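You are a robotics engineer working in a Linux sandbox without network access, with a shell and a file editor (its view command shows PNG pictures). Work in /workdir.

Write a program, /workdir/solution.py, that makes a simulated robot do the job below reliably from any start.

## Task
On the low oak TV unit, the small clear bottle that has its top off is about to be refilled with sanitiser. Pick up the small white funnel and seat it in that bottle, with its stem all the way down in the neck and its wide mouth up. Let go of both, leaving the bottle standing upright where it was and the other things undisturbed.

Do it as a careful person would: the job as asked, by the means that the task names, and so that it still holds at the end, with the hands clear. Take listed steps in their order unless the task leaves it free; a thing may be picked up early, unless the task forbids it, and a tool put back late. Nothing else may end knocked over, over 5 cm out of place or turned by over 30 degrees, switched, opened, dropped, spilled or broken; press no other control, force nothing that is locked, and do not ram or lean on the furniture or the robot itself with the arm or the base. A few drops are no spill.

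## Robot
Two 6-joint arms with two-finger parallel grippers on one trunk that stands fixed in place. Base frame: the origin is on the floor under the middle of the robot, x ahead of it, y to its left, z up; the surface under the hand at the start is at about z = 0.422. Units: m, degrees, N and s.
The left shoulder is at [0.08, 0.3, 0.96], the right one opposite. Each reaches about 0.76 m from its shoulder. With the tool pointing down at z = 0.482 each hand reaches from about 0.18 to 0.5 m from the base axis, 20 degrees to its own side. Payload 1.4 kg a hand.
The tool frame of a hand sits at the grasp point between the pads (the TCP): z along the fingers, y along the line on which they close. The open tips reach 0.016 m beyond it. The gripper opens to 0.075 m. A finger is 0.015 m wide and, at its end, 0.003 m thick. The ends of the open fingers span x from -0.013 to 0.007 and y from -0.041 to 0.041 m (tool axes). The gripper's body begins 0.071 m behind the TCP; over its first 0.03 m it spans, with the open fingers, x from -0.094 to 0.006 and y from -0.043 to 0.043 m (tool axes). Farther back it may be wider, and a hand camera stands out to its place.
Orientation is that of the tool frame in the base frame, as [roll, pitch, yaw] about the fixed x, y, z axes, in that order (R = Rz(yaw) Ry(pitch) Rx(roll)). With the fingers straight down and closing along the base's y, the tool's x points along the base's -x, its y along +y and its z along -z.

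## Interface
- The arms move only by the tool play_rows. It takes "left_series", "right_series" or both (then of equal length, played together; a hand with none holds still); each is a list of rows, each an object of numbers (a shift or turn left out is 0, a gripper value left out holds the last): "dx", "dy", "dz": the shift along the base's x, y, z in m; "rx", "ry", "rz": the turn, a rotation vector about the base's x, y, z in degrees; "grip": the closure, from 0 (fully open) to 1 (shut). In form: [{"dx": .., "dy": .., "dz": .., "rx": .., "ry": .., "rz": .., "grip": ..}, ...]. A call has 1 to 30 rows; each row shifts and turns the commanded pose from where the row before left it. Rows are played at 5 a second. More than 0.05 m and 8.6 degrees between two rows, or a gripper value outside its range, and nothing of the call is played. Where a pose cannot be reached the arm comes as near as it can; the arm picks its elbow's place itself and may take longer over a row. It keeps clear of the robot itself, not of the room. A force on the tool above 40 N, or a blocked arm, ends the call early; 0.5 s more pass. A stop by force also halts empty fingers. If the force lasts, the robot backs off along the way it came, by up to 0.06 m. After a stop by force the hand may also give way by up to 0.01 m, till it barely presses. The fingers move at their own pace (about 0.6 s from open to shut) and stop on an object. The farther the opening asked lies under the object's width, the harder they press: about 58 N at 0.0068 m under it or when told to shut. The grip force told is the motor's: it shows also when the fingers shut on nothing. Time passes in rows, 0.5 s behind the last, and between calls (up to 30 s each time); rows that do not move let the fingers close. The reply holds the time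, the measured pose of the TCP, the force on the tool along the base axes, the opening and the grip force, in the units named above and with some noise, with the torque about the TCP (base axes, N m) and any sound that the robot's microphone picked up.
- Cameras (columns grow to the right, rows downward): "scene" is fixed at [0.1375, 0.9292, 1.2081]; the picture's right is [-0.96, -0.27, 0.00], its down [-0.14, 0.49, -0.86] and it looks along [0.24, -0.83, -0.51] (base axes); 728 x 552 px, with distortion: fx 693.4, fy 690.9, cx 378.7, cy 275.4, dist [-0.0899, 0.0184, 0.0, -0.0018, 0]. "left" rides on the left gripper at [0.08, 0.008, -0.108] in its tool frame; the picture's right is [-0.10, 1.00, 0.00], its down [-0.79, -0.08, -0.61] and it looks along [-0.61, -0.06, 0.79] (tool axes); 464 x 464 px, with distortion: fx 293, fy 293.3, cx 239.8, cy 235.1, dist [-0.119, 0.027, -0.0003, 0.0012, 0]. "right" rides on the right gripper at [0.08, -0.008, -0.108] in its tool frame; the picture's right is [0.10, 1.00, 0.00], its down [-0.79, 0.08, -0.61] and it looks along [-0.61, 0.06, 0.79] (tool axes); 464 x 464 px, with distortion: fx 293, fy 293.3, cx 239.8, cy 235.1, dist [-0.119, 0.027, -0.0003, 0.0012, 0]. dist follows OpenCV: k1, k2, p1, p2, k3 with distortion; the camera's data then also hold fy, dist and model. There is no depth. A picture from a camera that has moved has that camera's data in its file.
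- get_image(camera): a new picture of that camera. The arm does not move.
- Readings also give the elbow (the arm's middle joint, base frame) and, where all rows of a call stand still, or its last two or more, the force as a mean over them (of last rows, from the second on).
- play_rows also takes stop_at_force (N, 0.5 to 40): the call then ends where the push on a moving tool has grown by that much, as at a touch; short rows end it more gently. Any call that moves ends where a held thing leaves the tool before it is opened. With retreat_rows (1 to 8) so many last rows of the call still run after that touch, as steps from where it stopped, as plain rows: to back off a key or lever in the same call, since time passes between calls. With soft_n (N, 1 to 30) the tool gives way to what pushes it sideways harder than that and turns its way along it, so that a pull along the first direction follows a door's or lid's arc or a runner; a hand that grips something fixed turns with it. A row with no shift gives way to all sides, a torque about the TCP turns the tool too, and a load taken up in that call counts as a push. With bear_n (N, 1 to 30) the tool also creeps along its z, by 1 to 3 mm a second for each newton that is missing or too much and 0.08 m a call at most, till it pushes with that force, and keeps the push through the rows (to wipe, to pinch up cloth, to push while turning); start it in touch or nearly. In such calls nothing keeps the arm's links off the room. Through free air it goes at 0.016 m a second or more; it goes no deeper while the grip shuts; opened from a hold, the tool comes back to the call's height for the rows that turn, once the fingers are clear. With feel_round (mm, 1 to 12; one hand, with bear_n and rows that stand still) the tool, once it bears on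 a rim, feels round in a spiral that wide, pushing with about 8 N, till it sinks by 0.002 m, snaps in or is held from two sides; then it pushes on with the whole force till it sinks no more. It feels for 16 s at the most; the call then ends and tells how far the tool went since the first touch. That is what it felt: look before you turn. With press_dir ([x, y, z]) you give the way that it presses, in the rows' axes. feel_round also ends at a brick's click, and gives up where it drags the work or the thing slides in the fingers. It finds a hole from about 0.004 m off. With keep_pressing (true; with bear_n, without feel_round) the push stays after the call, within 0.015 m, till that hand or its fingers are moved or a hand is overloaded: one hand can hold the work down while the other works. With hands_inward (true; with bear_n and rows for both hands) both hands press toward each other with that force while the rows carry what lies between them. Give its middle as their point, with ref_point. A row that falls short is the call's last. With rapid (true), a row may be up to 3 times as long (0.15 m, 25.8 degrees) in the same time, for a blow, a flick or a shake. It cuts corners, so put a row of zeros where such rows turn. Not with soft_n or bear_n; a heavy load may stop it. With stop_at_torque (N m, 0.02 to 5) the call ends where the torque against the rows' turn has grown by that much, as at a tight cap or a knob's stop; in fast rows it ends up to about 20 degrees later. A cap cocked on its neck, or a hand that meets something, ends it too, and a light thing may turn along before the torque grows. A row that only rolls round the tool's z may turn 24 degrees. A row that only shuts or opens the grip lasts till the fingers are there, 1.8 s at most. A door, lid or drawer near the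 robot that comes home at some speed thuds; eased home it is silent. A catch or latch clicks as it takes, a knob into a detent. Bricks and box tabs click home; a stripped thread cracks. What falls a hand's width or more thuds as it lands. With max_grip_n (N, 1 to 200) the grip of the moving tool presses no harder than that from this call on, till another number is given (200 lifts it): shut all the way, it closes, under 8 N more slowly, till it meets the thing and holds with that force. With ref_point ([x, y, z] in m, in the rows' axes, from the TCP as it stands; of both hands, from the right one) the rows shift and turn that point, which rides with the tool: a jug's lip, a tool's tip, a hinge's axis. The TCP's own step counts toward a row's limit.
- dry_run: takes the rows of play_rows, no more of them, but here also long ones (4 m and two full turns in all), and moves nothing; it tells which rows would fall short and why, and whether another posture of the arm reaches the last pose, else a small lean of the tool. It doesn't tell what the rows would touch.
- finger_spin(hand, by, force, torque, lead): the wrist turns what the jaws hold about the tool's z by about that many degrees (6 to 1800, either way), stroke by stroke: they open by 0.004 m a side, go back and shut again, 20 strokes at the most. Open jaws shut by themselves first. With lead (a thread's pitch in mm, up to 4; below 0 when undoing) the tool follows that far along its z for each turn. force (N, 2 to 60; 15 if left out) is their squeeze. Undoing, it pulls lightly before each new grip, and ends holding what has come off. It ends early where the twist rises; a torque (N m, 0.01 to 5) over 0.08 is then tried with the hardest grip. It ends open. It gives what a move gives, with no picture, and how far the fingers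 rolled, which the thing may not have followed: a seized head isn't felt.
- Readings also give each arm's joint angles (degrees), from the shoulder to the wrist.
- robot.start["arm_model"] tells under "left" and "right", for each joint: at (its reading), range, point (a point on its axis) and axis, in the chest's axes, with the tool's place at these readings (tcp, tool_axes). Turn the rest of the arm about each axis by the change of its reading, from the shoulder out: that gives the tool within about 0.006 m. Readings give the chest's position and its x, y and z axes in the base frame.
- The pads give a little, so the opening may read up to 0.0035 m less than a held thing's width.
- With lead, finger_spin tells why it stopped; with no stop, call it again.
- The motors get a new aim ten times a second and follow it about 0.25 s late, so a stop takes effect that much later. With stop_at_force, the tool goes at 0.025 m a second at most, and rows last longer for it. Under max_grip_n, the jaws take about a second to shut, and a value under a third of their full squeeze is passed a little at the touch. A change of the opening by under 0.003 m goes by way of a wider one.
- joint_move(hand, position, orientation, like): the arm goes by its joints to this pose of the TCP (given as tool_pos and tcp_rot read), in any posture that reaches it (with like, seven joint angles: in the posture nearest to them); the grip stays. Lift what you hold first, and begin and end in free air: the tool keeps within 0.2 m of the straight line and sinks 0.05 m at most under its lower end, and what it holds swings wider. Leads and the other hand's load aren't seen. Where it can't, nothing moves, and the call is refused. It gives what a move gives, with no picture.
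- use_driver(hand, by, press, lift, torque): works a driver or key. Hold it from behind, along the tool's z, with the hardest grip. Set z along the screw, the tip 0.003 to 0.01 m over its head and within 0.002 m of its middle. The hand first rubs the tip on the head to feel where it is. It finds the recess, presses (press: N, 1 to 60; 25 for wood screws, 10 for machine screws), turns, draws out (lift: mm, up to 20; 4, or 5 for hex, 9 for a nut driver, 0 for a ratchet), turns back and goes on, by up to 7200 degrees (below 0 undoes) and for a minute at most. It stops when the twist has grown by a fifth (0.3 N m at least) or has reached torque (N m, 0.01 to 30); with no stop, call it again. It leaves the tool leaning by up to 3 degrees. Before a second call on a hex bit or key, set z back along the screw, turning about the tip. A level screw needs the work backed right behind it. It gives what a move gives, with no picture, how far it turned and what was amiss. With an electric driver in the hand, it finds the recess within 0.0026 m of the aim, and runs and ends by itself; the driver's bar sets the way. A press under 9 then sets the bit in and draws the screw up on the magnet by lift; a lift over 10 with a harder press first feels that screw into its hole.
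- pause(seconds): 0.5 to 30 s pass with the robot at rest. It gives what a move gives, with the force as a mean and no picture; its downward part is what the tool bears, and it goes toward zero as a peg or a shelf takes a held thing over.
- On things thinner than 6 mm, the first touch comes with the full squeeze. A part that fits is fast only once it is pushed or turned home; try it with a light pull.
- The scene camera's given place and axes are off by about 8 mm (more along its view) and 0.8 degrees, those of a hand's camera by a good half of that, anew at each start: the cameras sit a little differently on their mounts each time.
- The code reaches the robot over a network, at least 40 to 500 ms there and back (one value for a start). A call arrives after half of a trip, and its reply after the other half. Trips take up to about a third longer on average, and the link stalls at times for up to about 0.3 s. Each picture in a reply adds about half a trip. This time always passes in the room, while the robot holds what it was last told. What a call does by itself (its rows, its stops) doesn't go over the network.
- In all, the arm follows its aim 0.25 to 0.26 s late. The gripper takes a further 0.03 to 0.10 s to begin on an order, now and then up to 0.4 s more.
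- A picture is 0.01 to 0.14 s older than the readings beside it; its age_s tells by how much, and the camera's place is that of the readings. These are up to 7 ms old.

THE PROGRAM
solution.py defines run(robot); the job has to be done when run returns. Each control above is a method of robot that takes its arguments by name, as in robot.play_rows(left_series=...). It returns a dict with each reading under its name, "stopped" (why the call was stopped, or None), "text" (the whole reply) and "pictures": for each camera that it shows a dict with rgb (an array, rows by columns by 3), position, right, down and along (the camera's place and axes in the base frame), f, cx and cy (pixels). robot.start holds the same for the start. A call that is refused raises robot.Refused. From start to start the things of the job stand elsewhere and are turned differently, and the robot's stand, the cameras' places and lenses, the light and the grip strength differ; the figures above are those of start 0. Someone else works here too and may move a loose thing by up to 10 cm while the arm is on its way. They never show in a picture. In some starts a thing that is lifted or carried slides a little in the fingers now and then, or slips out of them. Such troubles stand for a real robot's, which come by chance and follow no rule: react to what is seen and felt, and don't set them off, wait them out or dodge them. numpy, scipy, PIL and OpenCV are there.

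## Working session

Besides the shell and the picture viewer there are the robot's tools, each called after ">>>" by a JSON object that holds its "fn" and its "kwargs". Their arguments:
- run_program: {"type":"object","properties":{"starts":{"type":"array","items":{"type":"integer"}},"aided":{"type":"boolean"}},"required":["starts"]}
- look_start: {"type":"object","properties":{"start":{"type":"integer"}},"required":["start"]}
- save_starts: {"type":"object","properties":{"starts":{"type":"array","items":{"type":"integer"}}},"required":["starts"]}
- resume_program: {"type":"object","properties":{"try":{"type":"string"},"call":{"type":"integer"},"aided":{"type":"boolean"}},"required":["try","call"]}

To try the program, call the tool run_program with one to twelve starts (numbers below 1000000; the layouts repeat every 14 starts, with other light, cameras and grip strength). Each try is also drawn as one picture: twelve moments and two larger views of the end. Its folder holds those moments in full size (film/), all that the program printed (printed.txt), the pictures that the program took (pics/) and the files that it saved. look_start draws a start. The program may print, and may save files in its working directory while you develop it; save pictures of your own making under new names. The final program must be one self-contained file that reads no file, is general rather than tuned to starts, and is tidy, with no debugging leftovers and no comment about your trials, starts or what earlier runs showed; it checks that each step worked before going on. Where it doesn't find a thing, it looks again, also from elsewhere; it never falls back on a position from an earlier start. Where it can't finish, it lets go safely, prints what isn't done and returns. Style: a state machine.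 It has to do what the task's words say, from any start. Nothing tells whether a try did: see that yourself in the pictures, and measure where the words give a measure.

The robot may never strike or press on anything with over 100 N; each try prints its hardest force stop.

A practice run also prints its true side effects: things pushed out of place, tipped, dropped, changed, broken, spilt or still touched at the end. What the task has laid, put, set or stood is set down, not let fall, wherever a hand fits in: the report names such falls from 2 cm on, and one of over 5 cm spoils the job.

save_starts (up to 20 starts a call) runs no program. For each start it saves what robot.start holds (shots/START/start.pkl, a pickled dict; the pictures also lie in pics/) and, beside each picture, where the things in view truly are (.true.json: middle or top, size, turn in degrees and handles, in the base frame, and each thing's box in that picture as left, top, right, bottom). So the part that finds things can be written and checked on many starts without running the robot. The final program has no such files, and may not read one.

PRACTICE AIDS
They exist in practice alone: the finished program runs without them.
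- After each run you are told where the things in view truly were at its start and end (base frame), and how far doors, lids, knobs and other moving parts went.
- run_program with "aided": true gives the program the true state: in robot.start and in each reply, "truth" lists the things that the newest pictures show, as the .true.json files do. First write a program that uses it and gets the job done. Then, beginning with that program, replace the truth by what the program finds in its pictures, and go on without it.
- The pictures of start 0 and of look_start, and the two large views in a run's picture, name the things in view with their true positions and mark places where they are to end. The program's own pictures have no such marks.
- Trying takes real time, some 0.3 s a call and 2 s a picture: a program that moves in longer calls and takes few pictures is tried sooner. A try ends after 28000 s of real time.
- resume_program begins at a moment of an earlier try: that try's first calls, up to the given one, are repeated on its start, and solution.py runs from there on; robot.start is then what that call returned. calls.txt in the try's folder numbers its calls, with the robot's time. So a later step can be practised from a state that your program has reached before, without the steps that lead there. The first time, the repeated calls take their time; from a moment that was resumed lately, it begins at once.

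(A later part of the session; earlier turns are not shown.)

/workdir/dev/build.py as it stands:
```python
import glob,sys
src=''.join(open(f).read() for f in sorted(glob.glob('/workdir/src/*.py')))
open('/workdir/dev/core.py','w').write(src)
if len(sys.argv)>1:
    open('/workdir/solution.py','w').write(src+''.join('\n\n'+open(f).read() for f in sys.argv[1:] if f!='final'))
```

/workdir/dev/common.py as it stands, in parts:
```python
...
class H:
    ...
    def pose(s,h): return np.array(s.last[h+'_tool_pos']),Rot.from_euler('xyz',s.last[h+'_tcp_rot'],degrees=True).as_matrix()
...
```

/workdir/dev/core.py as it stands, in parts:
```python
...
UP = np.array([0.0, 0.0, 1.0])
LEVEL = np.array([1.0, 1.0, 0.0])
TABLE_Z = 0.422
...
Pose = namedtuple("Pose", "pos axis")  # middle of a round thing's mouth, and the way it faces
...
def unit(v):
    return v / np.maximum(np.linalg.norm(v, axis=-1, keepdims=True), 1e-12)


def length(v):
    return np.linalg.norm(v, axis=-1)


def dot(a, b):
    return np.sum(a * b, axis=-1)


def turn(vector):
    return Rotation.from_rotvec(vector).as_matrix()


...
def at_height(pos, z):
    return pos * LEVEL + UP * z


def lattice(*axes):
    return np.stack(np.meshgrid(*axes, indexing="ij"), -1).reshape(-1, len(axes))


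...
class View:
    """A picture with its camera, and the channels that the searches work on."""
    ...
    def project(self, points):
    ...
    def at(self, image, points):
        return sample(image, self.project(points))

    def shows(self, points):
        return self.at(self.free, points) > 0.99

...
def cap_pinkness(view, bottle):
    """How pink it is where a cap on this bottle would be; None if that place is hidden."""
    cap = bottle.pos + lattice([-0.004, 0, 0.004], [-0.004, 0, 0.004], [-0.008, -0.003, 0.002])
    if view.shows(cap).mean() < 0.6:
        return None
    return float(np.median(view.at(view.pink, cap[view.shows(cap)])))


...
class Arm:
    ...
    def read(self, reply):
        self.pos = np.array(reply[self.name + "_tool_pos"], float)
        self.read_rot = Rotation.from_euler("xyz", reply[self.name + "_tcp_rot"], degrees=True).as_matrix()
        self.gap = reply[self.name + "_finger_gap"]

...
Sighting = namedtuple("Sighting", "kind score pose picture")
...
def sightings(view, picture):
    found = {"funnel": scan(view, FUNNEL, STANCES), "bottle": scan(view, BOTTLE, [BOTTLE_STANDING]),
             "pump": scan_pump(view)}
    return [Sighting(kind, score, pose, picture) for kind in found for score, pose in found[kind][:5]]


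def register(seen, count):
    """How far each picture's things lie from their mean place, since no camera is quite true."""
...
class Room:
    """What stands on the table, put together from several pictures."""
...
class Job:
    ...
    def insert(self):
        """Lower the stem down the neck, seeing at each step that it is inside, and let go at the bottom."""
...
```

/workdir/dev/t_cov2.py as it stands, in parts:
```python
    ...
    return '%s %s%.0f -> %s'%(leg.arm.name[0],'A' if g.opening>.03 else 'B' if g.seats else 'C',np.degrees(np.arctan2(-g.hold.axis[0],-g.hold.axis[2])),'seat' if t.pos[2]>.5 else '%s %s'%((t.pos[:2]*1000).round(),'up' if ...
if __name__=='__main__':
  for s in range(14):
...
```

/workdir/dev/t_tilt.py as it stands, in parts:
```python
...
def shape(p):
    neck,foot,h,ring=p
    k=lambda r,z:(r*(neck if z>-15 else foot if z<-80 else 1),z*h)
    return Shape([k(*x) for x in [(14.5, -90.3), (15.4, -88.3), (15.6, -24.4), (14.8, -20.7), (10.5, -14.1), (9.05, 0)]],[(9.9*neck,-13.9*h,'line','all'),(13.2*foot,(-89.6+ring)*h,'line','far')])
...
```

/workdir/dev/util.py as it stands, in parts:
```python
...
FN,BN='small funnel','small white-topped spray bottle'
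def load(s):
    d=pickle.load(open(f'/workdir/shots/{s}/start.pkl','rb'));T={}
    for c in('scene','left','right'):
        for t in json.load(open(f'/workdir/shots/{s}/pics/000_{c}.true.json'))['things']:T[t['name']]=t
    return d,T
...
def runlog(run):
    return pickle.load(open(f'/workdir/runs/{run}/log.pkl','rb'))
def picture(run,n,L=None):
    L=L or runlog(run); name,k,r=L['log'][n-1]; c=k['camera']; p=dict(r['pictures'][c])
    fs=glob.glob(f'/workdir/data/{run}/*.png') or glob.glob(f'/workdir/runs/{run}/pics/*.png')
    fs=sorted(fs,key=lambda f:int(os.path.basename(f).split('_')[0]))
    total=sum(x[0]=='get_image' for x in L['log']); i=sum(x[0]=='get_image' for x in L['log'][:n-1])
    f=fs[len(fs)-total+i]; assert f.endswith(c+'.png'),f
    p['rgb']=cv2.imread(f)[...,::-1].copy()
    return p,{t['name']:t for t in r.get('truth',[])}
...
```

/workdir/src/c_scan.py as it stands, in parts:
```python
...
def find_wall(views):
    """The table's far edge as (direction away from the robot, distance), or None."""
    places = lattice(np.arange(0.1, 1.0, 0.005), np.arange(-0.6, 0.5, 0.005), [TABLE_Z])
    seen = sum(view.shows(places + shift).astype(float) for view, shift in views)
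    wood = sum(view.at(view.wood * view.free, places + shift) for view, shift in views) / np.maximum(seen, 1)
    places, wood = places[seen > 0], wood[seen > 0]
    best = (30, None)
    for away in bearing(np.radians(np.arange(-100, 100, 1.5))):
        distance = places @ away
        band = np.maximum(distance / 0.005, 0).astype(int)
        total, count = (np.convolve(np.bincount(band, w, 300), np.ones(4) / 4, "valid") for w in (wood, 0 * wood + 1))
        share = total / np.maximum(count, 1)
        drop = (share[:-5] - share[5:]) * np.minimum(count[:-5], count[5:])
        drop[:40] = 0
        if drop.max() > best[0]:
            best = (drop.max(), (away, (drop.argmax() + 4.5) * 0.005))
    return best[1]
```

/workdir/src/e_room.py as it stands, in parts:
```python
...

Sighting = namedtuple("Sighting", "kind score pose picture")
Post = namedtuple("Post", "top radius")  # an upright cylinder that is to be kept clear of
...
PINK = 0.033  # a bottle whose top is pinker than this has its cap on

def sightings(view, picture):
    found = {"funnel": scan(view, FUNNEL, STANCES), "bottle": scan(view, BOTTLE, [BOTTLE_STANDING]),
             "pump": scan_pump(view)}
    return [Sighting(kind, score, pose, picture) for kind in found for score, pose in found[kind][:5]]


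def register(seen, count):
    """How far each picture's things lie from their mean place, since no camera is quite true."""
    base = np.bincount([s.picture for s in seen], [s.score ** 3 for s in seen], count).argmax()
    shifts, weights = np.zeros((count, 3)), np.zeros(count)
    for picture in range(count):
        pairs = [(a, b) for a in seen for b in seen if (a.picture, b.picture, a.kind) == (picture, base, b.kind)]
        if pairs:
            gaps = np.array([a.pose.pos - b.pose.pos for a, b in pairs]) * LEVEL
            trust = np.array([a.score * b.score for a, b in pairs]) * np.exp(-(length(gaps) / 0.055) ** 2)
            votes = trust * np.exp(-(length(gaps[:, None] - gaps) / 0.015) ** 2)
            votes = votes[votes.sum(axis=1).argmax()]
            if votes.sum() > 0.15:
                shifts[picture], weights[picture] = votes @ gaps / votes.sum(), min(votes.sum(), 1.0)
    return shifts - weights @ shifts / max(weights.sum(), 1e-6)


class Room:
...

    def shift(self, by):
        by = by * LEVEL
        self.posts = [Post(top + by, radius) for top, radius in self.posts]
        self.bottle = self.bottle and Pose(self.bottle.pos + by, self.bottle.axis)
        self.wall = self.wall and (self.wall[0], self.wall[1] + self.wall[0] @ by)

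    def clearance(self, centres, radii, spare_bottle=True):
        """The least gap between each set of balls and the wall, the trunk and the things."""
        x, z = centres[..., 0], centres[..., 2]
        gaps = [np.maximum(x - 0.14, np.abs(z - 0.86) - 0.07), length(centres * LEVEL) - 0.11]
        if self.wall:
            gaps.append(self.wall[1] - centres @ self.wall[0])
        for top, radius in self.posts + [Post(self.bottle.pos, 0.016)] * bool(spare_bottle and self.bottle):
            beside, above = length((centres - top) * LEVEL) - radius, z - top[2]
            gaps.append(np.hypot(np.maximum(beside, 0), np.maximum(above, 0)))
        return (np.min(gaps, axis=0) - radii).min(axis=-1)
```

View /tmp/o.png

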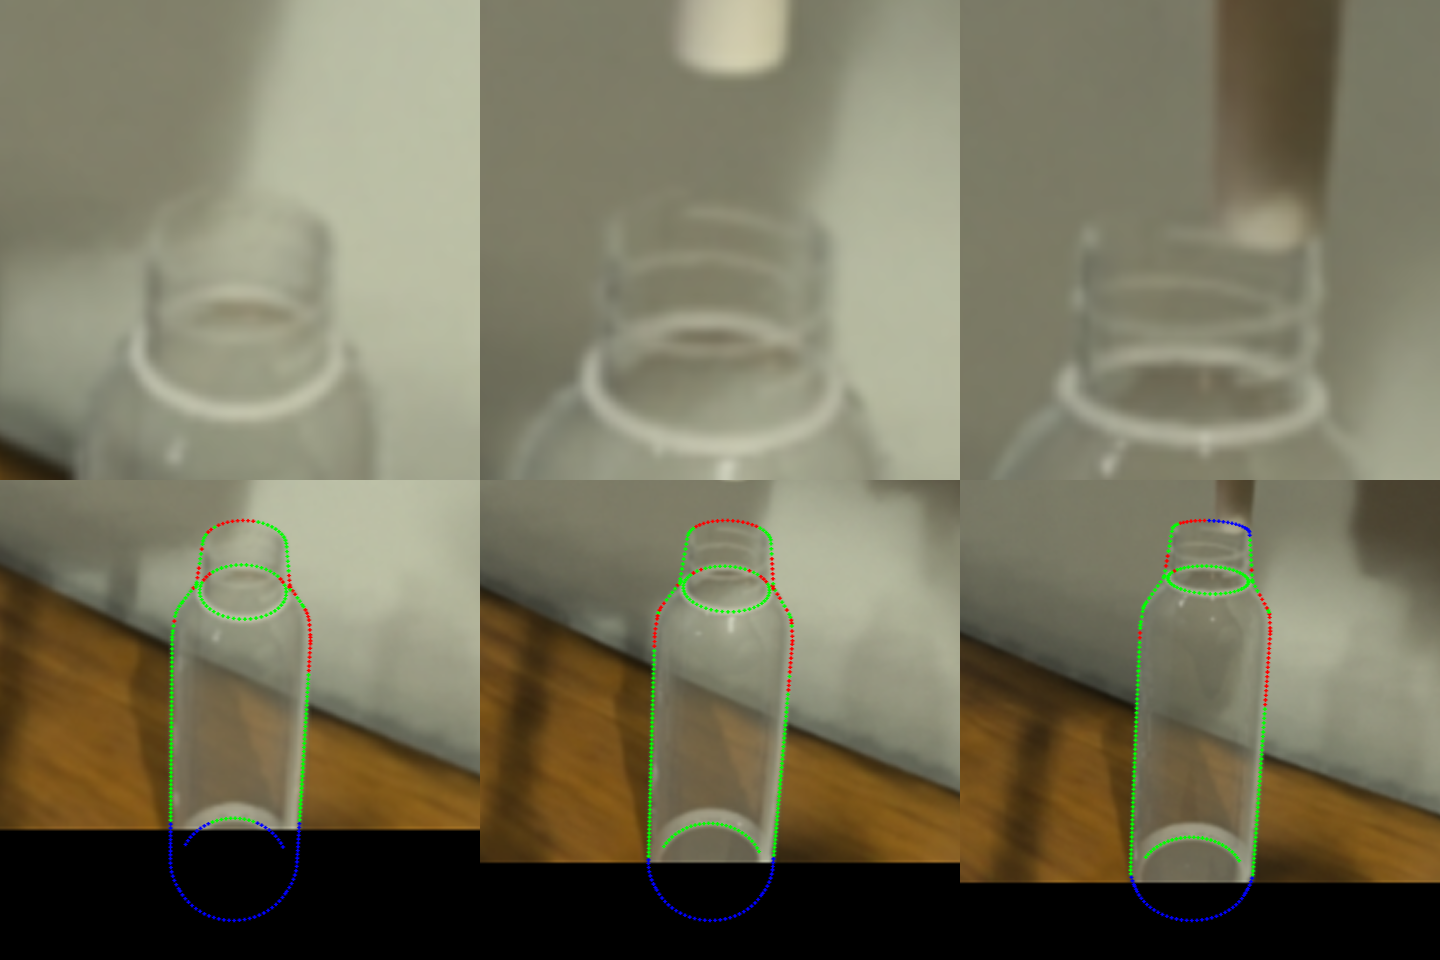

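```bash
cd /workdir; awk '/== align call 29/,/== choose call 49/' runs/009_start6/trace.txt | cut -c1-170; echo ....;  awk '/#61 track F/,/== choose call 75/' runs/009_start6/trace.txt | cut -c1-170; echo; awk '/== align/,/== choose/' runs/009_start9/trace.txt | cut -c1-170 | head -50
```

```text
== align call 29 t=79 left [415.8 -75.7 616.4] gap 46.6 held [-4.0 0.1 1.3]<yaw -179 tilt 139>
  follow move [-2.3 -31.1 -30.9] miss [-0.1 0.2 0.5] jm [0.1 0.0 -0.2 0.4 -0.5 0.1] lag [-0.2 0.6 -0.3 0.4 0.5 -0.3]
  #31 track F 0.71 [412.7 -110.9 587.8][-0.4 -0.2] d[-0.5 -1.0 -0.3]  TF[414, -103, 568] t1 TB[414, -107] t0
  #31 track B 0.87 [413.4 -111.7 510.1][-0.2 -0.5] d[0.3 -1.1 0.3]  TF[414, -103, 568] t1 TB[414, -107] t0
  neck depth -30.3 miss [-0.4 0.9 30.3]
  follow move [0.6 -1.0 -16.3] miss [-1.1 0.7 0.1] jm [0.0 -0.2 0.5 -0.2 -0.2 0.0] lag [-0.2 0.9 -0.9 0.8 0.5 -0.3]
  #33 track F 0.77 [412.3 -110.9 571.8][0.3 -0.5] d[0.1 -0.0 0.0]  TF[413, -103, 552] t1 TB[414, -107] t0
  #33 track B 0.88 [413.1 -112.0 510.3][-0.1 -0.2] d[-0.3 -0.2 0.2]  TF[413, -103, 552] t1 TB[414, -107] t0
  neck depth -14.0 miss [-1.0 1.5 14.0]
  follow move [1.0 -1.5 -7.0] miss [0.1 -0.8 0.1] jm [-0.0 0.3 -0.7 0.6 -0.1 0.1] lag [-0.2 0.5 -0.0 0.0 0.5 -0.4]
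  follow move [0.0 0.6 -0.3] miss [0.3 -0.1 0.1] jm [-0.0 -0.0 0.1 -0.2 0.1 -0.4] lag [-0.2 0.6 -0.1 0.5 0.4 0.1]
  #36 track F 0.78 [413.4 -112.2 564.8][0.4 -0.9] d[-0.0 0.2 0.1]  TF[414, -105, 544] t2 TB[414, -107] t0
  #36 track B 0.88 [412.9 -111.6 510.8][-0.2 -0.2] d[-0.1 0.4 0.5]  TF[414, -105, 544] t2 TB[414, -107] t0
  neck depth -6.6 miss [0.1 0.1 6.6]
  follow move [-0.1 -0.1 -4.6] miss [-1.3 0.1 0.0] jm [-0.0 -0.0 0.1 0.1 -0.2 -0.0] lag [-0.1 0.7 -0.4 0.2 0.5 -0.0]
  follow move [1.2 -0.1 0.0] miss [0.8 -0.5 0.1] jm [0.0 0.1 -0.2 0.0 0.0 0.1] lag [-0.2 0.6 -0.1 -0.2 0.4 -0.1]
  follow move [-0.7 0.5 -0.2] miss [-0.9 -0.4 0.1] jm [-0.1 -0.0 -0.0 0.2 0.1 -0.2] lag [-0.1 0.6 -0.1 0.3 0.0 0.1]
  follow move [0.8 0.2 -0.1] miss [-0.2 0.3 -1.0] jm [-0.0 0.2 -0.2 0.2 0.1 0.0] lag [-0.0 0.4 0.1 -0.4 0.3 0.1]
  #41 track F 0.79 [413.0 -111.4 559.3][0.2 -1.5] d[-0.1 0.3 0.1]  TF[414, -104, 539] t2 TB[414, -107] t0
  #41 track B 0.90 [413.2 -111.7 510.8][-0.2 -0.2] d[0.3 -0.2 -0.0]  TF[414, -104, 539] t2 TB[414, -107] t0
  neck depth -1.0 miss [-0.4 1.5 1.1]
  follow move [0.3 -1.2 0.6] miss [1.3 -1.3 -0.2] jm [-0.0 0.2 -0.1 -0.6 0.0 -0.0] lag [-0.0 0.3 0.1 0.3 -0.3 0.1]
  follow move [-1.3 1.3 -0.6] miss [-0.1 0.1 0.1] jm [-0.0 -0.1 0.1 -0.1 0.0 -0.1] lag [-0.0 0.4 -0.1 0.4 -0.3 0.2]
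  #44 track F 0.80 [413.3 -112.1 559.1][0.0 -1.3] d[-0.0 -0.0 -0.0]  TF[414, -105, 539] t2 TB[414, -107] t0
  #44 track B 0.89 [413.2 -111.5 510.6][-0.2 -0.2] d[-0.0 0.2 -0.1]  TF[414, -105, 539] t2 TB[414, -107] t0
  neck depth -1.0 miss [0.1 0.5 1.0]
== insert call 44 t=100 left [414.2 -107.7 557.7] gap 46.6 held [-4.3 -0.3 1.8]<yaw -178 tilt 139>
  follow move [-0.1 -0.5 -7.0] miss [2.5 -3.7 5.3] jm [-0.1 -0.5 -0.0 -0.2 -0.1 -0.1] lag [-0.1 1.2 -0.3 0.6 -0.1 -0.1]
  #46 track F 0.73 [415.7 -116.0 557.4][-0.5 -1.8] d[0.0 0.0 0.1]  TF[417, -108, 537] t3 TB[416, -109] t4
  #46 track B 0.92 [417.5 -116.3 510.5][2.7 -2.9] d[4.3 -4.8 -0.1]  TF[417, -108, 537] t3 TB[416, -109] t4
  neck depth 0.6 miss [-1.3 1.8 0.0]
== recover call 46 t=103 left [416.6 -111.7 555.9] gap 46.6 held [-4.4 -0.3 1.7]<yaw -178 tilt 138>
  follow move [0.0 -0.0 35.0] miss [-1.0 0.9 -3.1] jm [0.0 0.7 -0.8 0.7 -0.1 0.1] lag [-0.1 -1.4 0.9 -0.2 0.0 -0.1]
  follow move [3.5 20.3 56.4] miss [-0.4 -0.1 -1.9] jm [-0.0 0.3 -0.0 -0.2 -0.0 0.3] lag [0.2 -1.4 0.6 0.3 -0.3 0.2]
== choose call 49 t=111 left [418.6 -90.9 642.3] gap 46.6 held [-4.4 -0.3 1.7]<yaw -178 tilt 138>
....
  #61 track F 0.84 [414.2 -111.0 565.1][0.2 -0.7] d[-0.0 0.0 0.0]  TF[413, -105, 545] t1 TB[414, -107] t0
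  #61 track B 0.95 [415.5 -110.7 510.2][-0.1 -0.1] d[1.9 1.6 -0.1]  TF[413, -105, 545] t1 TB[414, -107] t0
  neck depth -7.4 miss [-1.4 0.3 7.4]
  follow move [1.5 0.9 -5.4] miss [0.5 -1.8 0.3] jm [-0.1 0.2 -0.5 0.2 -0.2 0.3] lag [0.2 0.6 -0.2 0.1 -0.1 0.1]
  follow move [-0.5 1.6 -0.9] miss [0.8 -0.5 0.5] jm [-0.0 -0.0 -0.0 -0.2 0.1 -0.1] lag [0.2 0.6 -0.2 0.3 0.2 0.2]
  follow move [-0.8 0.4 -0.3] miss [1.0 -0.3 0.5] jm [0.1 -0.0 0.0 -0.3 -0.1 -0.0] lag [0.1 0.6 -0.2 0.5 -0.1 0.2]
  follow move [-0.9 0.4 -0.3] miss [0.9 -0.4 0.2] jm [0.0 0.1 -0.2 -0.1 0.0 0.1] lag [0.1 0.6 -0.1 0.4 -0.2 0.1]
  follow move [-0.8 0.4 -0.3] miss [-0.9 0.7 -0.8] jm [-0.0 0.1 -0.2 0.5 0.1 0.1] lag [0.2 0.5 0.1 -0.0 -0.2 0.0]
  follow move [0.8 -0.7 0.4] miss [-0.9 0.7 -0.5] jm [-0.0 -0.0 0.1 0.2 0.1 -0.1] lag [0.2 0.5 0.0 -0.2 -0.2 0.1]
  #68 track F 0.82 [414.9 -109.2 558.6][0.6 -1.3] d[0.1 -0.1 -0.0]  TF[414, -103, 539] t2 TB[414, -107] t0
  #68 track B 0.96 [415.1 -110.9 510.1][-0.1 -0.2] d[-0.4 -0.1 -0.1]  TF[414, -103, 539] t2 TB[414, -107] t0
  neck depth -1.0 miss [-0.7 2.7 1.0]
  follow move [0.6 -1.2 0.7] miss [0.3 0.1 -0.1] jm [0.0 0.0 -0.1 0.0 0.0 -0.0] lag [0.2 0.6 -0.1 -0.1 -0.2 0.1]
  #70 track F 0.81 [415.9 -109.9 559.3][0.3 -1.1] d[-0.0 0.0 0.0]  TF[415, -104, 539] t2 TB[414, -107] t0
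  #70 track B 0.94 [415.2 -110.6 510.4][-0.1 -0.1] d[0.1 0.3 0.3]  TF[415, -104, 539] t2 TB[414, -107] t0
  neck depth -1.3 miss [0.4 1.6 1.4]
== insert call 70 t=134 left [416.1 -105.5 557.7] gap 46.6 held [-4.4 -0.3 1.7]<yaw -178 tilt 138>
  follow move [-0.4 -0.4 -7.3] miss [2.7 -5.4 4.5] jm [-0.2 -0.1 -0.7 0.0 -0.1 -0.1] lag [0.0 0.8 0.3 -0.1 0.0 -0.1]
  #72 track F 0.82 [418.3 -114.9 556.6][-0.3 -1.2] d[0.0 0.0 0.0]  TF[419, -108, 537] t2 TB[414, -107] t1
  #72 track B 0.91 [412.9 -111.4 510.0][-0.5 0.2] d[-2.3 -0.8 -0.4]  TF[419, -108, 537] t2 TB[414, -107] t1
  neck depth 0.9 miss [5.6 -2.6 0.0]
== recover call 72 t=136 left [418.5 -110.6 554.9] gap 46.6 held [-4.4 -0.3 1.7]<yaw -178 tilt 137>
  follow move [-0.0 0.0 35.0] miss [0.7 0.2 0.1] jm [0.1 0.0 -0.2 0.2 -0.0 0.1] lag [-0.0 -1.3 0.8 -0.0 0.0 -0.1]
  follow move [0.5 21.4 56.1] miss [0.1 -0.5 0.1] jm [-0.0 0.0 -0.1 -0.1 -0.1 -0.1] lag [0.2 -1.3 0.8 0.1 -0.2 0.2]
== choose call 75 t=143 left [419.8 -90.3 646.1] gap 46.6 held [-4.4 -0.3 1.7]<yaw -178 tilt 137>

== align call 29 t=80 left [441.5 103.1 616.9] gap 46.4 held [-2.7 0.1 3.1]<yaw -180 tilt 138>
  follow move [32.9 -16.8 -32.7] miss [0.3 -0.4 -0.7] jm [-0.1 0.2 -0.2 -0.1 0.2 0.3] lag [-0.1 0.6 -0.3 0.6 0.1 0.2]
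  #31 track F 0.97 [478.3 84.0 583.0][-0.1 -0.2] d[-0.1 0.1 0.0]  TF[478, 88, 567] t1 TB[477, 87] t0
  #31 track B 0.91 [477.2 83.1 505.7][0.1 -0.1] d[-1.0 -1.6 -0.5]  TF[478, 88, 567] t1 TB[477, 87] t0
  neck depth -29.7 miss [1.3 1.0 29.7]
  follow move [-1.1 -0.9 -15.7] miss [-1.1 0.1 -0.8] jm [-0.0 0.0 -0.1 0.4 -0.1 0.0] lag [-0.1 0.6 -0.3 -0.5 -0.2 -0.3]
  #33 track F 0.95 [476.1 82.9 566.2][0.4 -0.3] d[0.2 -0.1 -0.0]  TF[476, 87, 550] t2 TB[477, 87] t0
  #33 track B 0.96 [476.9 82.9 505.6][-0.1 0.0] d[-0.3 -0.2 -0.1]  TF[476, 87, 550] t2 TB[477, 87] t0
  neck depth -13.0 miss [-1.1 0.2 13.0]
  follow move [1.1 -0.2 -6.0] miss [1.1 0.5 0.0] jm [0.1 0.1 -0.1 -0.1 -0.1 0.0] lag [0.1 0.5 -0.2 -0.2 -0.1 -0.1]
  follow move [-0.9 -0.3 -0.4] miss [-1.5 0.5 -1.1] jm [0.0 0.1 -0.0 0.4 -0.1 -0.0] lag [0.0 0.5 -0.2 0.2 -0.1 -0.1]
  follow move [1.4 -0.5 0.9] miss [0.3 0.2 -0.2] jm [0.0 0.0 -0.1 0.2 0.0 0.0] lag [0.0 0.5 -0.0 -0.5 0.2 -0.1]
  #37 track F 0.92 [477.3 82.9 559.3][0.6 -0.2] d[-0.1 0.1 0.0]  TF[476, 86, 543] t2 TB[477, 87] t0
  #37 track B 0.94 [477.7 84.3 505.8][-0.1 0.1] d[0.8 1.4 0.1]  TF[476, 86, 543] t2 TB[477, 87] t0
  neck depth -6.0 miss [-0.8 -1.3 6.0]
  follow move [0.8 1.3 -4.0] miss [1.7 -1.8 1.1] jm [-0.1 -0.0 -0.3 0.1 0.0 -0.1] lag [0.2 0.6 0.1 -0.5 -0.1 0.4]
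  follow move [-1.5 1.5 -1.2] miss [-0.7 1.3 -0.8] jm [0.1 0.0 0.0 0.2 0.0 0.2] lag [0.1 0.6 0.0 0.1 0.2 0.2]
  follow move [0.7 -1.2 0.7] miss [-0.6 0.8 -0.6] jm [-0.0 0.0 0.0 0.2 0.3 -0.0] lag [0.2 0.5 0.0 -0.7 -0.4 0.2]
  follow move [0.5 -0.8 0.5] miss [1.1 -0.5 0.2] jm [0.1 0.1 0.0 -0.7 -0.3 0.2] lag [0.1 0.4 0.0 0.1 0.0 0.0]
  follow move [-1.1 0.6 -0.8] miss [-0.7 0.4 -0.3] jm [0.0 -0.1 -0.1 0.5 -0.0 0.1] lag [0.0 0.5 0.1 -0.3 0.2 -0.0]
  follow move [0.8 -0.4 0.5] miss [0.0 0.0 0.0] jm [-0.0 0.0 0.0 -0.1 0.1 -0.1] lag [0.1 0.4 0.0 -0.1 -0.0 0.0]
  #44 track F 0.92 [477.9 84.0 554.5][0.9 -0.3] d[-0.2 0.2 0.1]  TF[477, 87, 538] t2 TB[477, 87] t0
  #44 track B 0.95 [477.7 84.8 505.9][-0.1 0.0] d[0.0 0.4 0.1]  TF[477, 87, 538] t2 TB[477, 87] t0
  neck depth -1.1 miss [-0.5 -0.5 1.1]
== insert call 44 t=97 left [474.5 85.5 554.9] gap 46.4 held [-2.5 0.1 2.8]<yaw -180 tilt 138>
  follow move [0.5 0.5 -7.1] miss [3.6 -1.7 4.0] jm [-0.0 -0.4 0.2 -0.8 0.1 -0.1] lag [0.2 1.0 -0.3 0.7 -0.2 0.4]
  #46 track F 0.91 [481.9 82.4 551.7][7.0 -2.9] d[0.2 -0.2 0.1]  TF[478, 86, 536] t9 TB[477, 87] t0
  #46 track B 0.96 [477.1 84.6 505.8][-0.2 0.0] d[-0.6 -0.2 -0.1]  TF[478, 86, 536] t9 TB[477, 87] t0
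  neck depth 1.6 miss [-0.8 0.1 0.4]
== recover call 46 t=99 left [478.3 84.0 552.0] gap 46.4 held [-2.8 -0.0 2.9]<yaw 180 tilt 130>
  follow move [0.0 -0.0 35.0] miss [1.3 -0.4 0.2] jm [0.0 0.2 0.0 -0.7 -0.1 0.1] lag [0.1 -1.1 0.3 0.7 -0.1 0.2]
  follow move [-20.0 9.2 55.8] miss [0.2 -0.4 0.3] jm [0.0 0.0 0.1 -0.3 -0.1 0.2] lag [-0.1 -1.0 0.2 0.7 0.3 -0.4]
== choose call 49 t=106 left [460.2 92.6 643.0] gap 46.4 held [-2.8 -0.0 2.9]<yaw 180 tilt 130>
== align call 51 t=108 left [434.8 101.7 604.9] gap 46.4 held [-2.7 0.0 2.8]<yaw 180 tilt 130>
  follow move [40.0 -15.3 -21.7] miss [-1.5 1.5 -2.6] jm [0.1 0.4 -0.1 0.0 -0.1 0.1] lag [0.1 0.4 -0.1 0.5 -0.1 0.3]
  #53 track F 0.98 [476.1 86.2 581.0][0.7 -0.3] d[-0.5 0.2 0.2]  TF[474, 89, 565] t2 TB[477, 87] t0
  #53 track B 0.89 [478.9 84.8 505.6][-0.1 -0.1] d[0.6 -0.1 -0.3]  TF[474, 89, 565] t2 TB[477, 87] t0
  neck depth -27.9 miss [-3.4 1.6 27.9]
  follow move [2.8 -1.4 -14.0] miss [-1.6 0.1 -0.8] jm [-0.1 -0.1 0.0 0.6 0.1 -0.1] lag [0.0 0.6 -0.2 -0.7 0.2 0.4]
  #55 track F 0.95 [477.6 85.1 566.2][0.4 -0.3] d[0.0 0.0 -0.0]  TF[476, 88, 550] t2 TB[477, 87] t0
  #55 track B 0.86 [478.8 84.0 505.5][-0.0 -0.2] d[-0.1 -0.8 -0.1]  TF[476, 88, 550] t2 TB[477, 87] t0
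  neck depth -13.2 miss [-1.6 1.3 13.2]
  follow move [0.5 -0.7 -6.2] miss [0.2 -0.6 0.7] jm [-0.0 -0.1 0.1 -0.2 -0.1 0.1] lag [0.0 0.6 -0.2 -0.3 0.3 0.0]
  follow move [-0.3 0.5 -0.4] miss [0.1 0.3 -0.3] jm [0.1 0.0 -0.1 0.1 -0.1 0.0] lag [-0.1 0.6 -0.1 0.5 0.4 0.0]
  #58 track F 0.91 [477.8 84.7 559.8][0.5 -0.4] d[-0.2 0.1 0.0]  TF[477, 88, 544] t2 TB[477, 87] t0
  #58 track B 0.89 [478.4 83.6 505.2][0.2 -0.4] d[-0.4 -0.4 -0.3]  TF[477, 88, 544] t2 TB[477, 87] t0
  neck depth -7.0 miss [-1.0 1.4 7.0]
  follow move [-0.1 -0.9 -5.0] miss [0.2 1.0 -0.5] jm [0.0 0.1 -0.0 -0.0 0.2 0.1] lag [-0.1 0.5 -0.2 -0.0 0.1 -0.4]
  follow move [-0.2 -0.9 0.2] miss [1.4 -0.5 0.6] jm [0.0 0.0 -0.2 -0.1 -0.0 -0.0] lag [-0.1 0.5 -0.0 -0.2 -0.1 -0.3]
  follow move [-1.2 0.5 -1.0] miss [-1.2 1.0 -1.3] jm [0.1 0.1 0.0 0.2 -0.2 0.0] lag [-0.1 0.4 -0.1 0.3 0.1 -0.4]
```

```bash
cd /workdir; cat >> dev/replay.py <<'E'
def surveys(run):
    """(call, views) for each survey"""
    L=runlog(run)
    for f in L['fits']:
        if f[1]!='room': continue
        n=f[0]; calls=[i for i in range(1,n+1) if L['log'][i-1][0]=='get_image'][-len(f[3]):]
        views=[]
        for c,(pos,axes,free) in zip(calls,f[3]):
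            p,T=picture(run,c,L); v=View(p); v.pos,v.axes=pos,axes; v.free=np.unpackbits(free)[:v.free.size].reshape(v.free.shape).astype(np.float32); v.raw=View(p); views.append(v)
        yield n,views
E
cat > /tmp/v3.py <<'E'
import sys; sys.path.insert(0,'/workdir/dev')
from replay import *
run=sys.argv[1]; want=int(sys.argv[2])
for n,views in surveys(run):
    if n!=want: continue
    seen=[s for i,v in enumerate(views) for s in sightings(v,i)]
    sh=register(seen,len(views)); ims=[]
    for i,v in enumerate(views):
        print('view',i,'shift',sh[i]*1000,'skew',Rotation.from_matrix(v.axes@v.raw.axes.T).as_rotvec(degrees=True))
        im=v.rgb.astype(np.uint8)[...,::-1].copy()
        for s in seen:
            if s.picture==i:
                print('   ',s.kind,round(s.score,2),s.pose.pos*1000,s.pose.axis if s.kind=='funnel' else '', s.kind=='bottle' and cap_pinkness(v,s.pose))
                cv2.circle(im,tuple(int(x) for x in v.project(s.pose.pos)),4,{'funnel':(0,255,0),'bottle':(255,0,0),'pump':(0,0,255)}[s.kind],1)
        ims.append(cv2.resize(im[::-1,::-1] if i<len(views)-1 else im,(480,480)))
    ims+=[0*ims[0]]*(-len(ims)%3)
    cv2.imwrite('/tmp/o.png',np.vstack([np.hstack(ims[i:i+3]) for i in range(0,len(ims),3)]))
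E
python3 /tmp/v3.py 009_start11 110
```

```text
view 0 shift [ -6.7 -19.    0. ] skew [-0.6  1.6 -0.2]
    funnel 0.98 [797.  191.4 444.2] [-0.9 -0.2  0.4] False
    funnel 0.92 [587.1   6.9 444.2] [0.5 0.8 0.4] False
    funnel 0.81 [406.2 -11.2 444.2] [-0.5 -0.8  0.4] False
    funnel 0.74 [ 721.  -119.7  444.2] [0.8 0.5 0.4] False
    funnel 0.72 [565.4 -22.  469.5] [0. 0. 1.] False
    bottle 0.94 [ 569.  -177.6  513. ]  0.0267923716455698
    bottle 0.82 [587.1   6.9 513. ]  0.06176380813121796
    bottle 0.66 [561.8 -14.8 513. ]  0.07323458790779114
    bottle 0.59 [ 261.5 -401.9  513. ]  -0.011081724427640438
    bottle 0.58 [608.8  28.6 513. ]  0.007639427203685045
    pump 0.62 [ 374. -200.  422.]  False
view 1 shift [-50.    7.7   0. ] skew [ 0.6 -0.1  0. ]
    funnel 0.71 [291.5  66.6 444.2] [-0.  -0.9  0.4] False
    funnel 0.67 [763.4  62.9 469.5] [0. 0. 1.] False
    funnel 0.66 [704.9 110.5 422. ] [-0. -0. -1.] False
    funnel 0.65 [781.7  30.  444.2] [ 0.5 -0.8  0.4] False
    funnel 0.64 [606.1 -61.5 444.2] [ 0.5 -0.8  0.4] False
    bottle 0.91 [543.9  33.7 513. ]  0.05428644269704819
    bottle 0.87 [598.8  92.2 513. ]  0.06089037284255028
view 2 shift [ -9.  -14.2   0. ] skew [ 2.3 -0.9 -0.2]
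    funnel 0.99 [430.7  15.5 469.5] [0. 0. 1.] False
    funnel 0.73 [701.9  90.5 444.2] [-0.8  0.5  0.4] False
    funnel 0.7 [ 618.2 -137.3  444.2] [-0.8  0.5  0.4] False
    funnel 0.67 [554.8 -10.4 444.2] [-0.9  0.   0.4] False
    funnel 0.62 [ 373.1 -163.3  469.5] [0. 0. 1.] False
    bottle 0.85 [ 621.1 -143.1  513. ]  None
    bottle 0.82 [560.5 -13.3 513. ]  0.06464463472366333
    bottle 0.64 [655.7  61.7 513. ]  0.043739862740039825
    bottle 0.6 [621.1  41.5 513. ]  0.06458151340484619
    pump 0.85 [ 282. -108.  422.]  False
view 3 shift [17.4 17.8  0. ] skew [-0.6 -2.1  0.1]
    funnel 1.0 [431.8  24.4 469.5] [0. 0. 1.] False
    funnel 0.67 [732.7 107.1 444.2] [-0.7  0.7  0.4] False
    funnel 0.61 [724.4  79.5 444.2] [-0.  -0.9  0.4] False
    funnel 0.58 [619.5  60.2 444.2] [-0.9 -0.2  0.4] False
    funnel 0.57 [ 625.  -119.2  444.2] [-0.9  0.2  0.4] False
    bottle 0.85 [564.3   2.3 513. ]  0.06833773106336594
    bottle 0.85 [625.  63. 513.]  0.06390753388404846
    pump 0.76 [ 409.3 -155.3  422. ]  False
view 4 shift [21.1 18.   0. ] skew [0. 0. 0.]
    funnel 1.0 [434.3  27.7 469.5] [0. 0. 1.] False
    funnel 0.61 [739.7  98.8 444.2] [0.  0.9 0.4] False
    funnel 0.57 [568.2 -39.3 422. ] [-0. -0. -1.] False
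    funnel 0.57 [618.4  38.1 444.2] [-0.9 -0.2  0.4] False
    bottle 0.96 [ 626.7 -120.9  513. ]  0.01981627568602562
    bottle 0.81 [624.6  61.1 513. ]  0.0603766143321991
    bottle 0.79 [564.    4.6 513. ]  0.07541016489267349
    bottle 0.61 [731.3 100.9 513. ]  0.01208416372537613
    pump 0.74 [ 413.5 -151.   422. ]  False
```

View /tmp/o.png

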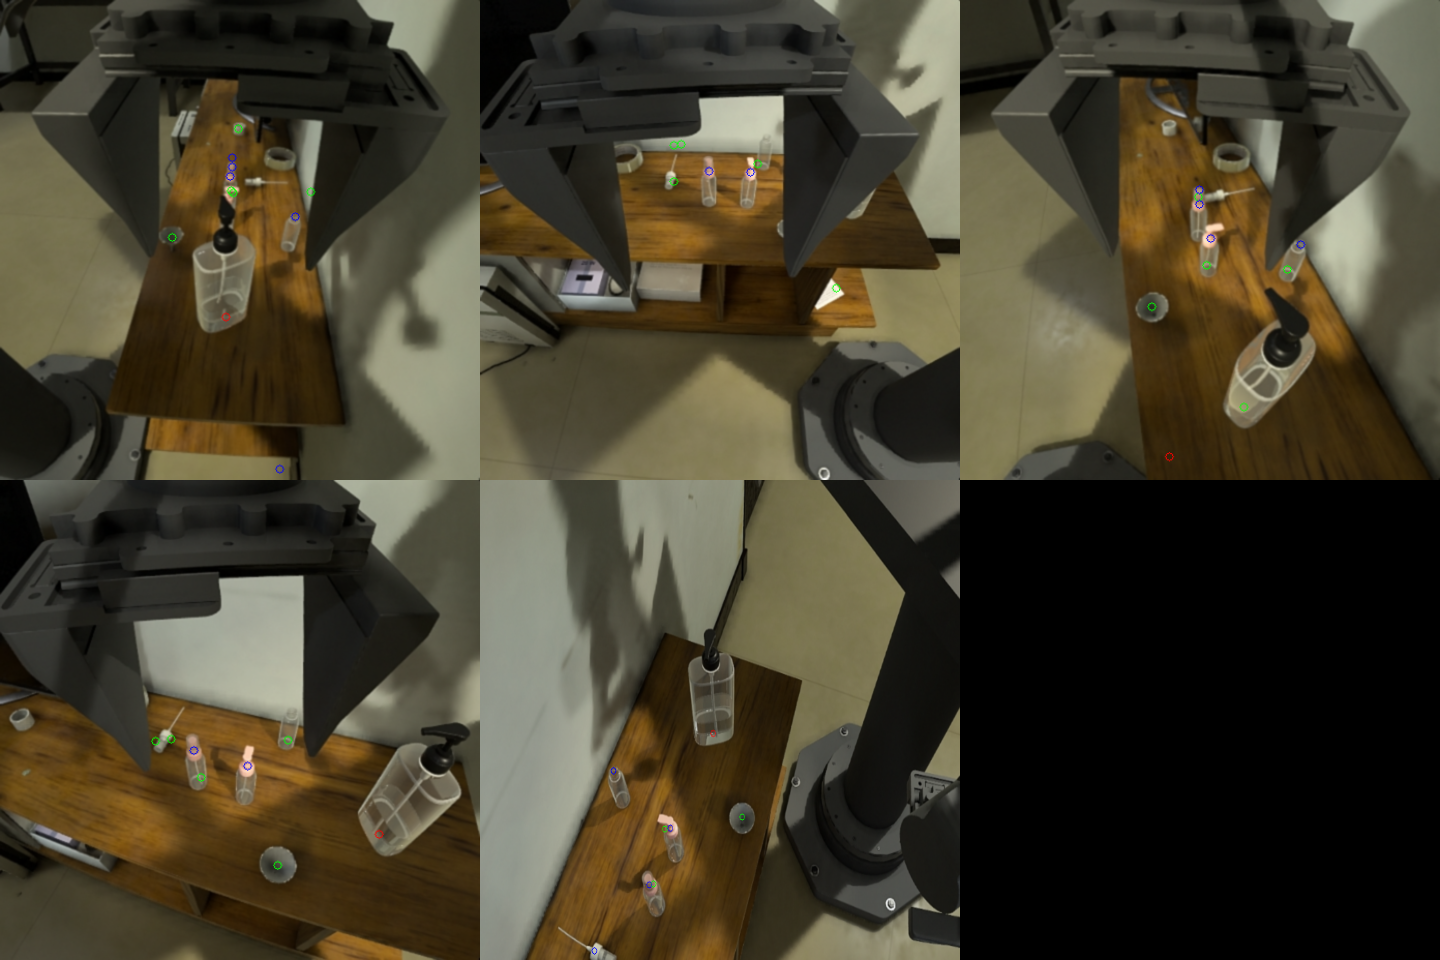

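```bash
cd /workdir; ls data; cat > dev/t_room.py <<'E'
import sys; sys.path.insert(0,'/workdir/dev')
from replay import *
import copy
def cases(pattern='0*'):
    for d in sorted(glob.glob('/workdir/data/'+pattern)):
        run=os.path.basename(d); cache=f'/workdir/cache/{run}_surveys.pkl'
        if not os.path.exists(cache):
            out=[]
            try:
                L=runlog(run)
                for n,views in surveys(run):
                    T={}
                    for c in range(n-12 if n>12 else 0,n):
                        for t in L['log'][c][2].get('truth',[]): T[t['name']]=t
                    out.append((n,T,[[(s.kind,s.score,tuple(s.pose),s.picture) for s in sightings(v,i)] for i,v in enumerate(views)]))
            except Exception as e: print(run,'skip',repr(e)[:60])
            pickle.dump(out,open(cache,'wb'))
        out=pickle.load(open(cache,'rb'))
        if out:
            for (n,views),(n2,T,S) in zip(surveys(run),out): yield run,n,views,T,S
if __name__=='__main__':
    os.makedirs('/workdir/cache',exist_ok=True)
    for run,n,views,T,S in cases(*sys.argv[1:]):
        core.sightings=lambda v,i:[Sighting(k,s,Pose(*p),j) for k,s,p,j in S[i]]
        r=Room(views); core.sightings=sightings
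        e=lambda p,name:'None' if p is None else (np.round((p.pos-(p.axis*.024 if name==FN else 0)-T[name]['centre'])[:2]*1000) if name in T else '?')
        print(run,n,'F',e(r.funnel,FN),r.funnel and round(r.funnel.axis[2],1),T.get(FN,{}).get('tilt'),'B',e(r.bottle,BN),'posts',len(r.posts),r.wall and (round(np.degrees(np.arctan2(r.wall[0][1],r.wall[0][0]))),round(float(r.wall[1]),3)))
E
time python3 dev/t_room.py
```

```text
006_start0
006_start1
006_start4
006_start5
006_start6
006_start7
007_start0
008_start0
008_start10
008_start12
008_start13
008_start2
008_start6
009_start10
009_start11
009_start13
009_start3
009_start6
009_start9
Still running in the background as job /tmp/bash_jobs.1000/9a9db595dbc2 (pid 2605).
```

```bash
cat /tmp/bash_jobs.1000/9a9db595dbc2/stdout | tail -40; cat /tmp/bash_jobs.1000/9a9db595dbc2/stderr
```

```text
006_start1
006_start4
006_start5
006_start6
006_start7
007_start0
008_start0
008_start10
008_start12
008_start13
008_start2
008_start6
009_start10
009_start11
009_start13
009_start3
009_start6
009_start9
007_start0 skip FileNotFoundError(2, 'No such file or directory')
008_start0 11 F [8. 2.] 1.0 0 B [ 8. -0.] posts 5 (-46, 0.598)
008_start10 11 F [ 0. -1.] 1.0 0 B [-9. -2.] posts 4 (-46, 0.638)
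008_start12 11 F [3. 6.] 1.0 0 B [2. 6.] posts 4 (-46, 0.588)
008_start13 11 F [ 8. -6.] 1.0 0 B [ 6. -9.] posts 4 (-46, 0.642)
008_start13 35 F [-9.  5.] 0.4 67 B [-8.  2.] posts 5 (-44, 0.633)
008_start13 54 F [-8.  5.] 0.4 67 B [-11.   7.] posts 5 (-44, 0.633)
008_start13 71 F [-1.  8.] 0.4 67 B [0. 8.] posts 5 (-44, 0.638)
008_start13 108 F [483. 368.] 0.4 93 B [-12.   4.] posts 4 (-43, 0.638)
008_start2 11 F [ 7. -3.] 1.0 0 B [ 6. -3.] posts 4 (-48, 0.578)
008_start2 34 F [13.  3.] 0.4 67 B [ 8. -3.] posts 4 (-46, 0.593)
008_start2 76 F [12. -4.] 1.0 0 B [24.  2.] posts 4 (-46, 0.598)
008_start6 11 F [2. 0.] 1.0 0 B [-1. -3.] posts 4 (-46, 0.593)
008_start6 107 F [-7. -4.] 1.0 0 B [195. 105.] posts 6 (-44, 0.603)
009_start10 11 F [2. 0.] 1.0 0 B [-10.   0.] posts 4 (-46, 0.638)
009_start11 11 F [4. 4.] 1.0 0 B [3. 5.] posts 4 (-44, 0.588)
009_start11 61 F [-2. -1.] 1.0 0 B [-5.  2.] posts 4 (-44, 0.588)
009_start11 110 F [-16. -14.] 1.0 0 B None posts 6 (-43, 0.593)
009_start13 11 F [ 2. -1.] 1.0 0 B [-0. -5.] posts 4 (-48, 0.623)
009_start3 11 F [1. 5.] 1.0 0 B [-1.  5.] posts 2 (-43, 0.608)
009_start6 11 F [-3.  4.] 1.0 0 B [-5.  2.] posts 4 (-44, 0.593)
009_start9 11 F [  3. -10.] 1.0 0 B [ 5. -9.] posts 4 (-49, 0.568)

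real	9m51.830s
user	10m26.719s
sys	0m1.951s
```

```bash
cd /workdir; python3 - <<'E'
import re
p='src/e_room.py'; s=open(p).read()
a=s.index('def register'); b=s.index('    def shift(self, by)')
s=s[:a]+'''def turned_with(view, pos, turns):
    """Where a place that the view shows lies at its height, if the camera is truly turned so."""
    rays = (pos - view.pos) @ np.swapaxes(turns, -1, -2)
    return view.pos + rays * (pos - view.pos)[..., 2:] / rays[..., 2:]


def register(view, seen, known):
    """The turn of a camera that best brings what it shows onto the known things."""
    vectors = lattice(*[np.radians(np.arange(-7, 7.1, 0.7))] * 3)
    turns = turn(vectors)
    scores = -4 * dot(vectors, vectors)
    for s in seen:
        places = turned_with(view, s.pose.pos, turns)
        scores += np.max([(s.score - 0.5) * (k.score - 0.5) * np.exp(-(length(places - k.pose.pos) / 0.016) ** 2)
                          for k in known if alike(s, k)] + [0 * scores], axis=0)
    return turns[scores.argmax()]


def alike(a, b):
    return a.kind == b.kind and a.pose.axis @ b.pose.axis > 0.85


class Room:
    """What stands on the table, put together from several pictures, the truest camera's first."""

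    def __init__(self, views):
        seen = sightings(views[0])
        for view in views[1:]:
            new = sightings(view)
            fix = register(view, new, seen)
            seen += [s._replace(pose=Pose(turned_with(view, s.pose.pos, fix), s.pose.axis)) for s in new]
            view.axes = fix @ view.axes
        self.wall = find_wall(views)
        self.funnel, self.bottle, self.posts = None, None, []
        taken, errors = [], []
        for group in self._group(seen):
            kind, axis = group[0].kind, unit(np.sum([s.pose.axis for s in group], axis=0))
            pos = np.mean([s.pose.pos for s in group], axis=0)
            if any(length((pos - other) * LEVEL) < 0.028 for other in taken):
                continue
            taken.append(pos)
            errors += [s.first_pos - s.pose.pos for s in group]
            if kind == "pump":
                self.posts += [Post(at_height(pos, TABLE_Z + 0.2), 0.045), Post(at_height(pos, TABLE_Z + 0.25), 0.035)]
            elif kind == "funnel":
                self.funnel = self.funnel or Pose(at_height(pos, group[0].pose.pos[2]), axis)
            elif not self.bottle and np.median([s.pink for s in group if s.pink is not None] or [1]) < PINK:
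                self.bottle = Pose(pos, UP)
            else:
                self.posts.append(Post(pos + UP * 0.033, 0.018))
        if errors:
            self.shift(np.mean(errors, axis=0))

    @staticmethod
    def _group(seen):
        """Sightings of one thing from different sides, the surest things first."""
        groups = []
        for s in sorted(seen, key=lambda s: -s.score):
            for group in groups:
                if alike(s, group[0]) and length(s.pose.pos - group[0].pose.pos) < 0.022:
                    group.append(s)
                    break
            else:
                groups.append([s])
        sure = [group for group in groups if len(group) > 1 and group[0].score > 0.62]
        return sorted(sure, key=lambda group: -sum(s.score - 0.5 for s in group))

'''+s[b:]
s=s.replace('''        self.bottle = self.bottle and Pose(self.bottle.pos + by, self.bottle.axis)
''','''        self.funnel, self.bottle = (pose and Pose(pose.pos + by, pose.axis) for pose in (self.funnel, self.bottle))
''')
s=s.replace('"kind score pose picture"','"kind score pose first_pos pink"')
s=s.replace('def sightings(view, picture):','def sightings(view):')
s=s.replace('''    return [Sighting(kind, score, pose, picture) for kind in found for score, pose in found[kind][:5]]''','''    return [Sighting(kind, score, pose, pose.pos, cap_pinkness(view, pose))
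            for kind in found for score, pose in found[kind][:5]]''')
s=s.replace('''        for top, radius in self.posts + [Post(self.bottle.pos, 0.016)] * bool(spare_bottle and self.bottle):''','''        for top, radius in self.posts + ([Post(self.bottle.pos, 0.016)] if spare_bottle and self.bottle else []):''')
open(p,'w').write(s)
p='src/c_scan.py'; s=open(p).read()
s=s.replace('''    seen = sum(view.shows(places + shift).astype(float) for view, shift in views)
    wood = sum(view.at(view.wood * view.free, places + shift) for view, shift in views) / np.maximum(seen, 1)''','''    seen = sum(view.shows(places).astype(float) for view in views)
    wood = sum(view.at(view.wood * view.free, places) for view in views) / np.maximum(seen, 1)''')
open(p,'w').write(s)
p='dev/t_room.py'; s=open(p).read()
s=s.replace("for s in sightings(v,i)]","for s in sightings(v)]").replace("tuple(s.pose),s.picture)","tuple(s.pose),i)")
s=s.replace('''        core.sightings=lambda v,i:[Sighting(k,s,Pose(*p),j) for k,s,p,j in S[i]]
        r=Room(views); core.sightings=sightings''','''        core.sightings=lambda v:[Sighting(k,s,Pose(*p),p[0],cap_pinkness(v,Pose(*p))) for k,s,p,j in S[views.index(v)]]
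        sc=[v for v in views if v.rgb.shape[1]>500]
        r=Room(sc+[v for v in views if v not in sc]); core.sightings=sightings''')
open(p,'w').write(s)
E
python3 dev/build.py; time python3 dev/t_room.py
```

```text
008_start0 11 F [ 8. -1.] 1.0 0 B [10. -2.] posts 5 (-46, 0.594)
008_start10 11 F [ 3. -3.] 1.0 0 B None posts 4 (-44, 0.636)
008_start12 11 F [1. 1.] 1.0 0 B [-3.  6.] posts 4 (-49, 0.569)
008_start13 11 F [ 8. -7.] 1.0 0 B [ 5. -6.] posts 4 (-44, 0.651)
008_start13 35 F [-11.   6.] 0.4 67 B [-10.   6.] posts 4 (-43, 0.638)
008_start13 54 F [-7.  5.] 0.4 67 B [-8.  7.] posts 5 (-43, 0.644)
008_start13 71 F [-3. 13.] 0.4 67 B [-4. 14.] posts 5 (-44, 0.634)
008_start13 108 F [487. 372.] 0.4 93 B [-16.   2.] posts 4 (-43, 0.635)
008_start2 11 F [ 6. -2.] 1.0 0 B [ 6. -4.] posts 4 (-46, 0.594)
008_start2 34 F [11.  1.] 0.4 67 B [12.  4.] posts 4 (-44, 0.605)
008_start2 76 F [10. -4.] 1.0 0 B [24.  4.] posts 4 (-43, 0.624)
008_start6 11 F [1. 2.] 1.0 0 B [1. 0.] posts 4 (-44, 0.598)
008_start6 107 F [ 9. -3.] 1.0 0 B [ 9. -4.] posts 5 (-46, 0.605)
009_start10 11 F [ 1. -7.] 1.0 0 B [-9. -1.] posts 4 (-46, 0.627)
009_start11 11 F [-9. -8.] 1.0 0 B [-9. -8.] posts 5 (-44, 0.589)
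009_start11 61 F [-17. -14.] 1.0 0 B [-17. -12.] posts 5 (-44, 0.587)
009_start11 110 F [-11. -11.] 1.0 0 B [-10. -10.] posts 5 (-44, 0.591)
009_start13 11 F [ 0. -5.] 1.0 0 B [ 2. -3.] posts 4 (-44, 0.645)
009_start3 11 F [3. 0.] 1.0 0 B [ 1. -2.] posts 4 (-44, 0.589)
009_start6 11 F [-4.  5.] 1.0 0 B [-4.  5.] posts 4 (-46, 0.585)
009_start9 11 F [  2. -10.] 1.0 0 B [  4. -10.] posts 4 (-44, 0.612)
real	0m7.526s
user	0m7.458s
sys	0m0.204s
```

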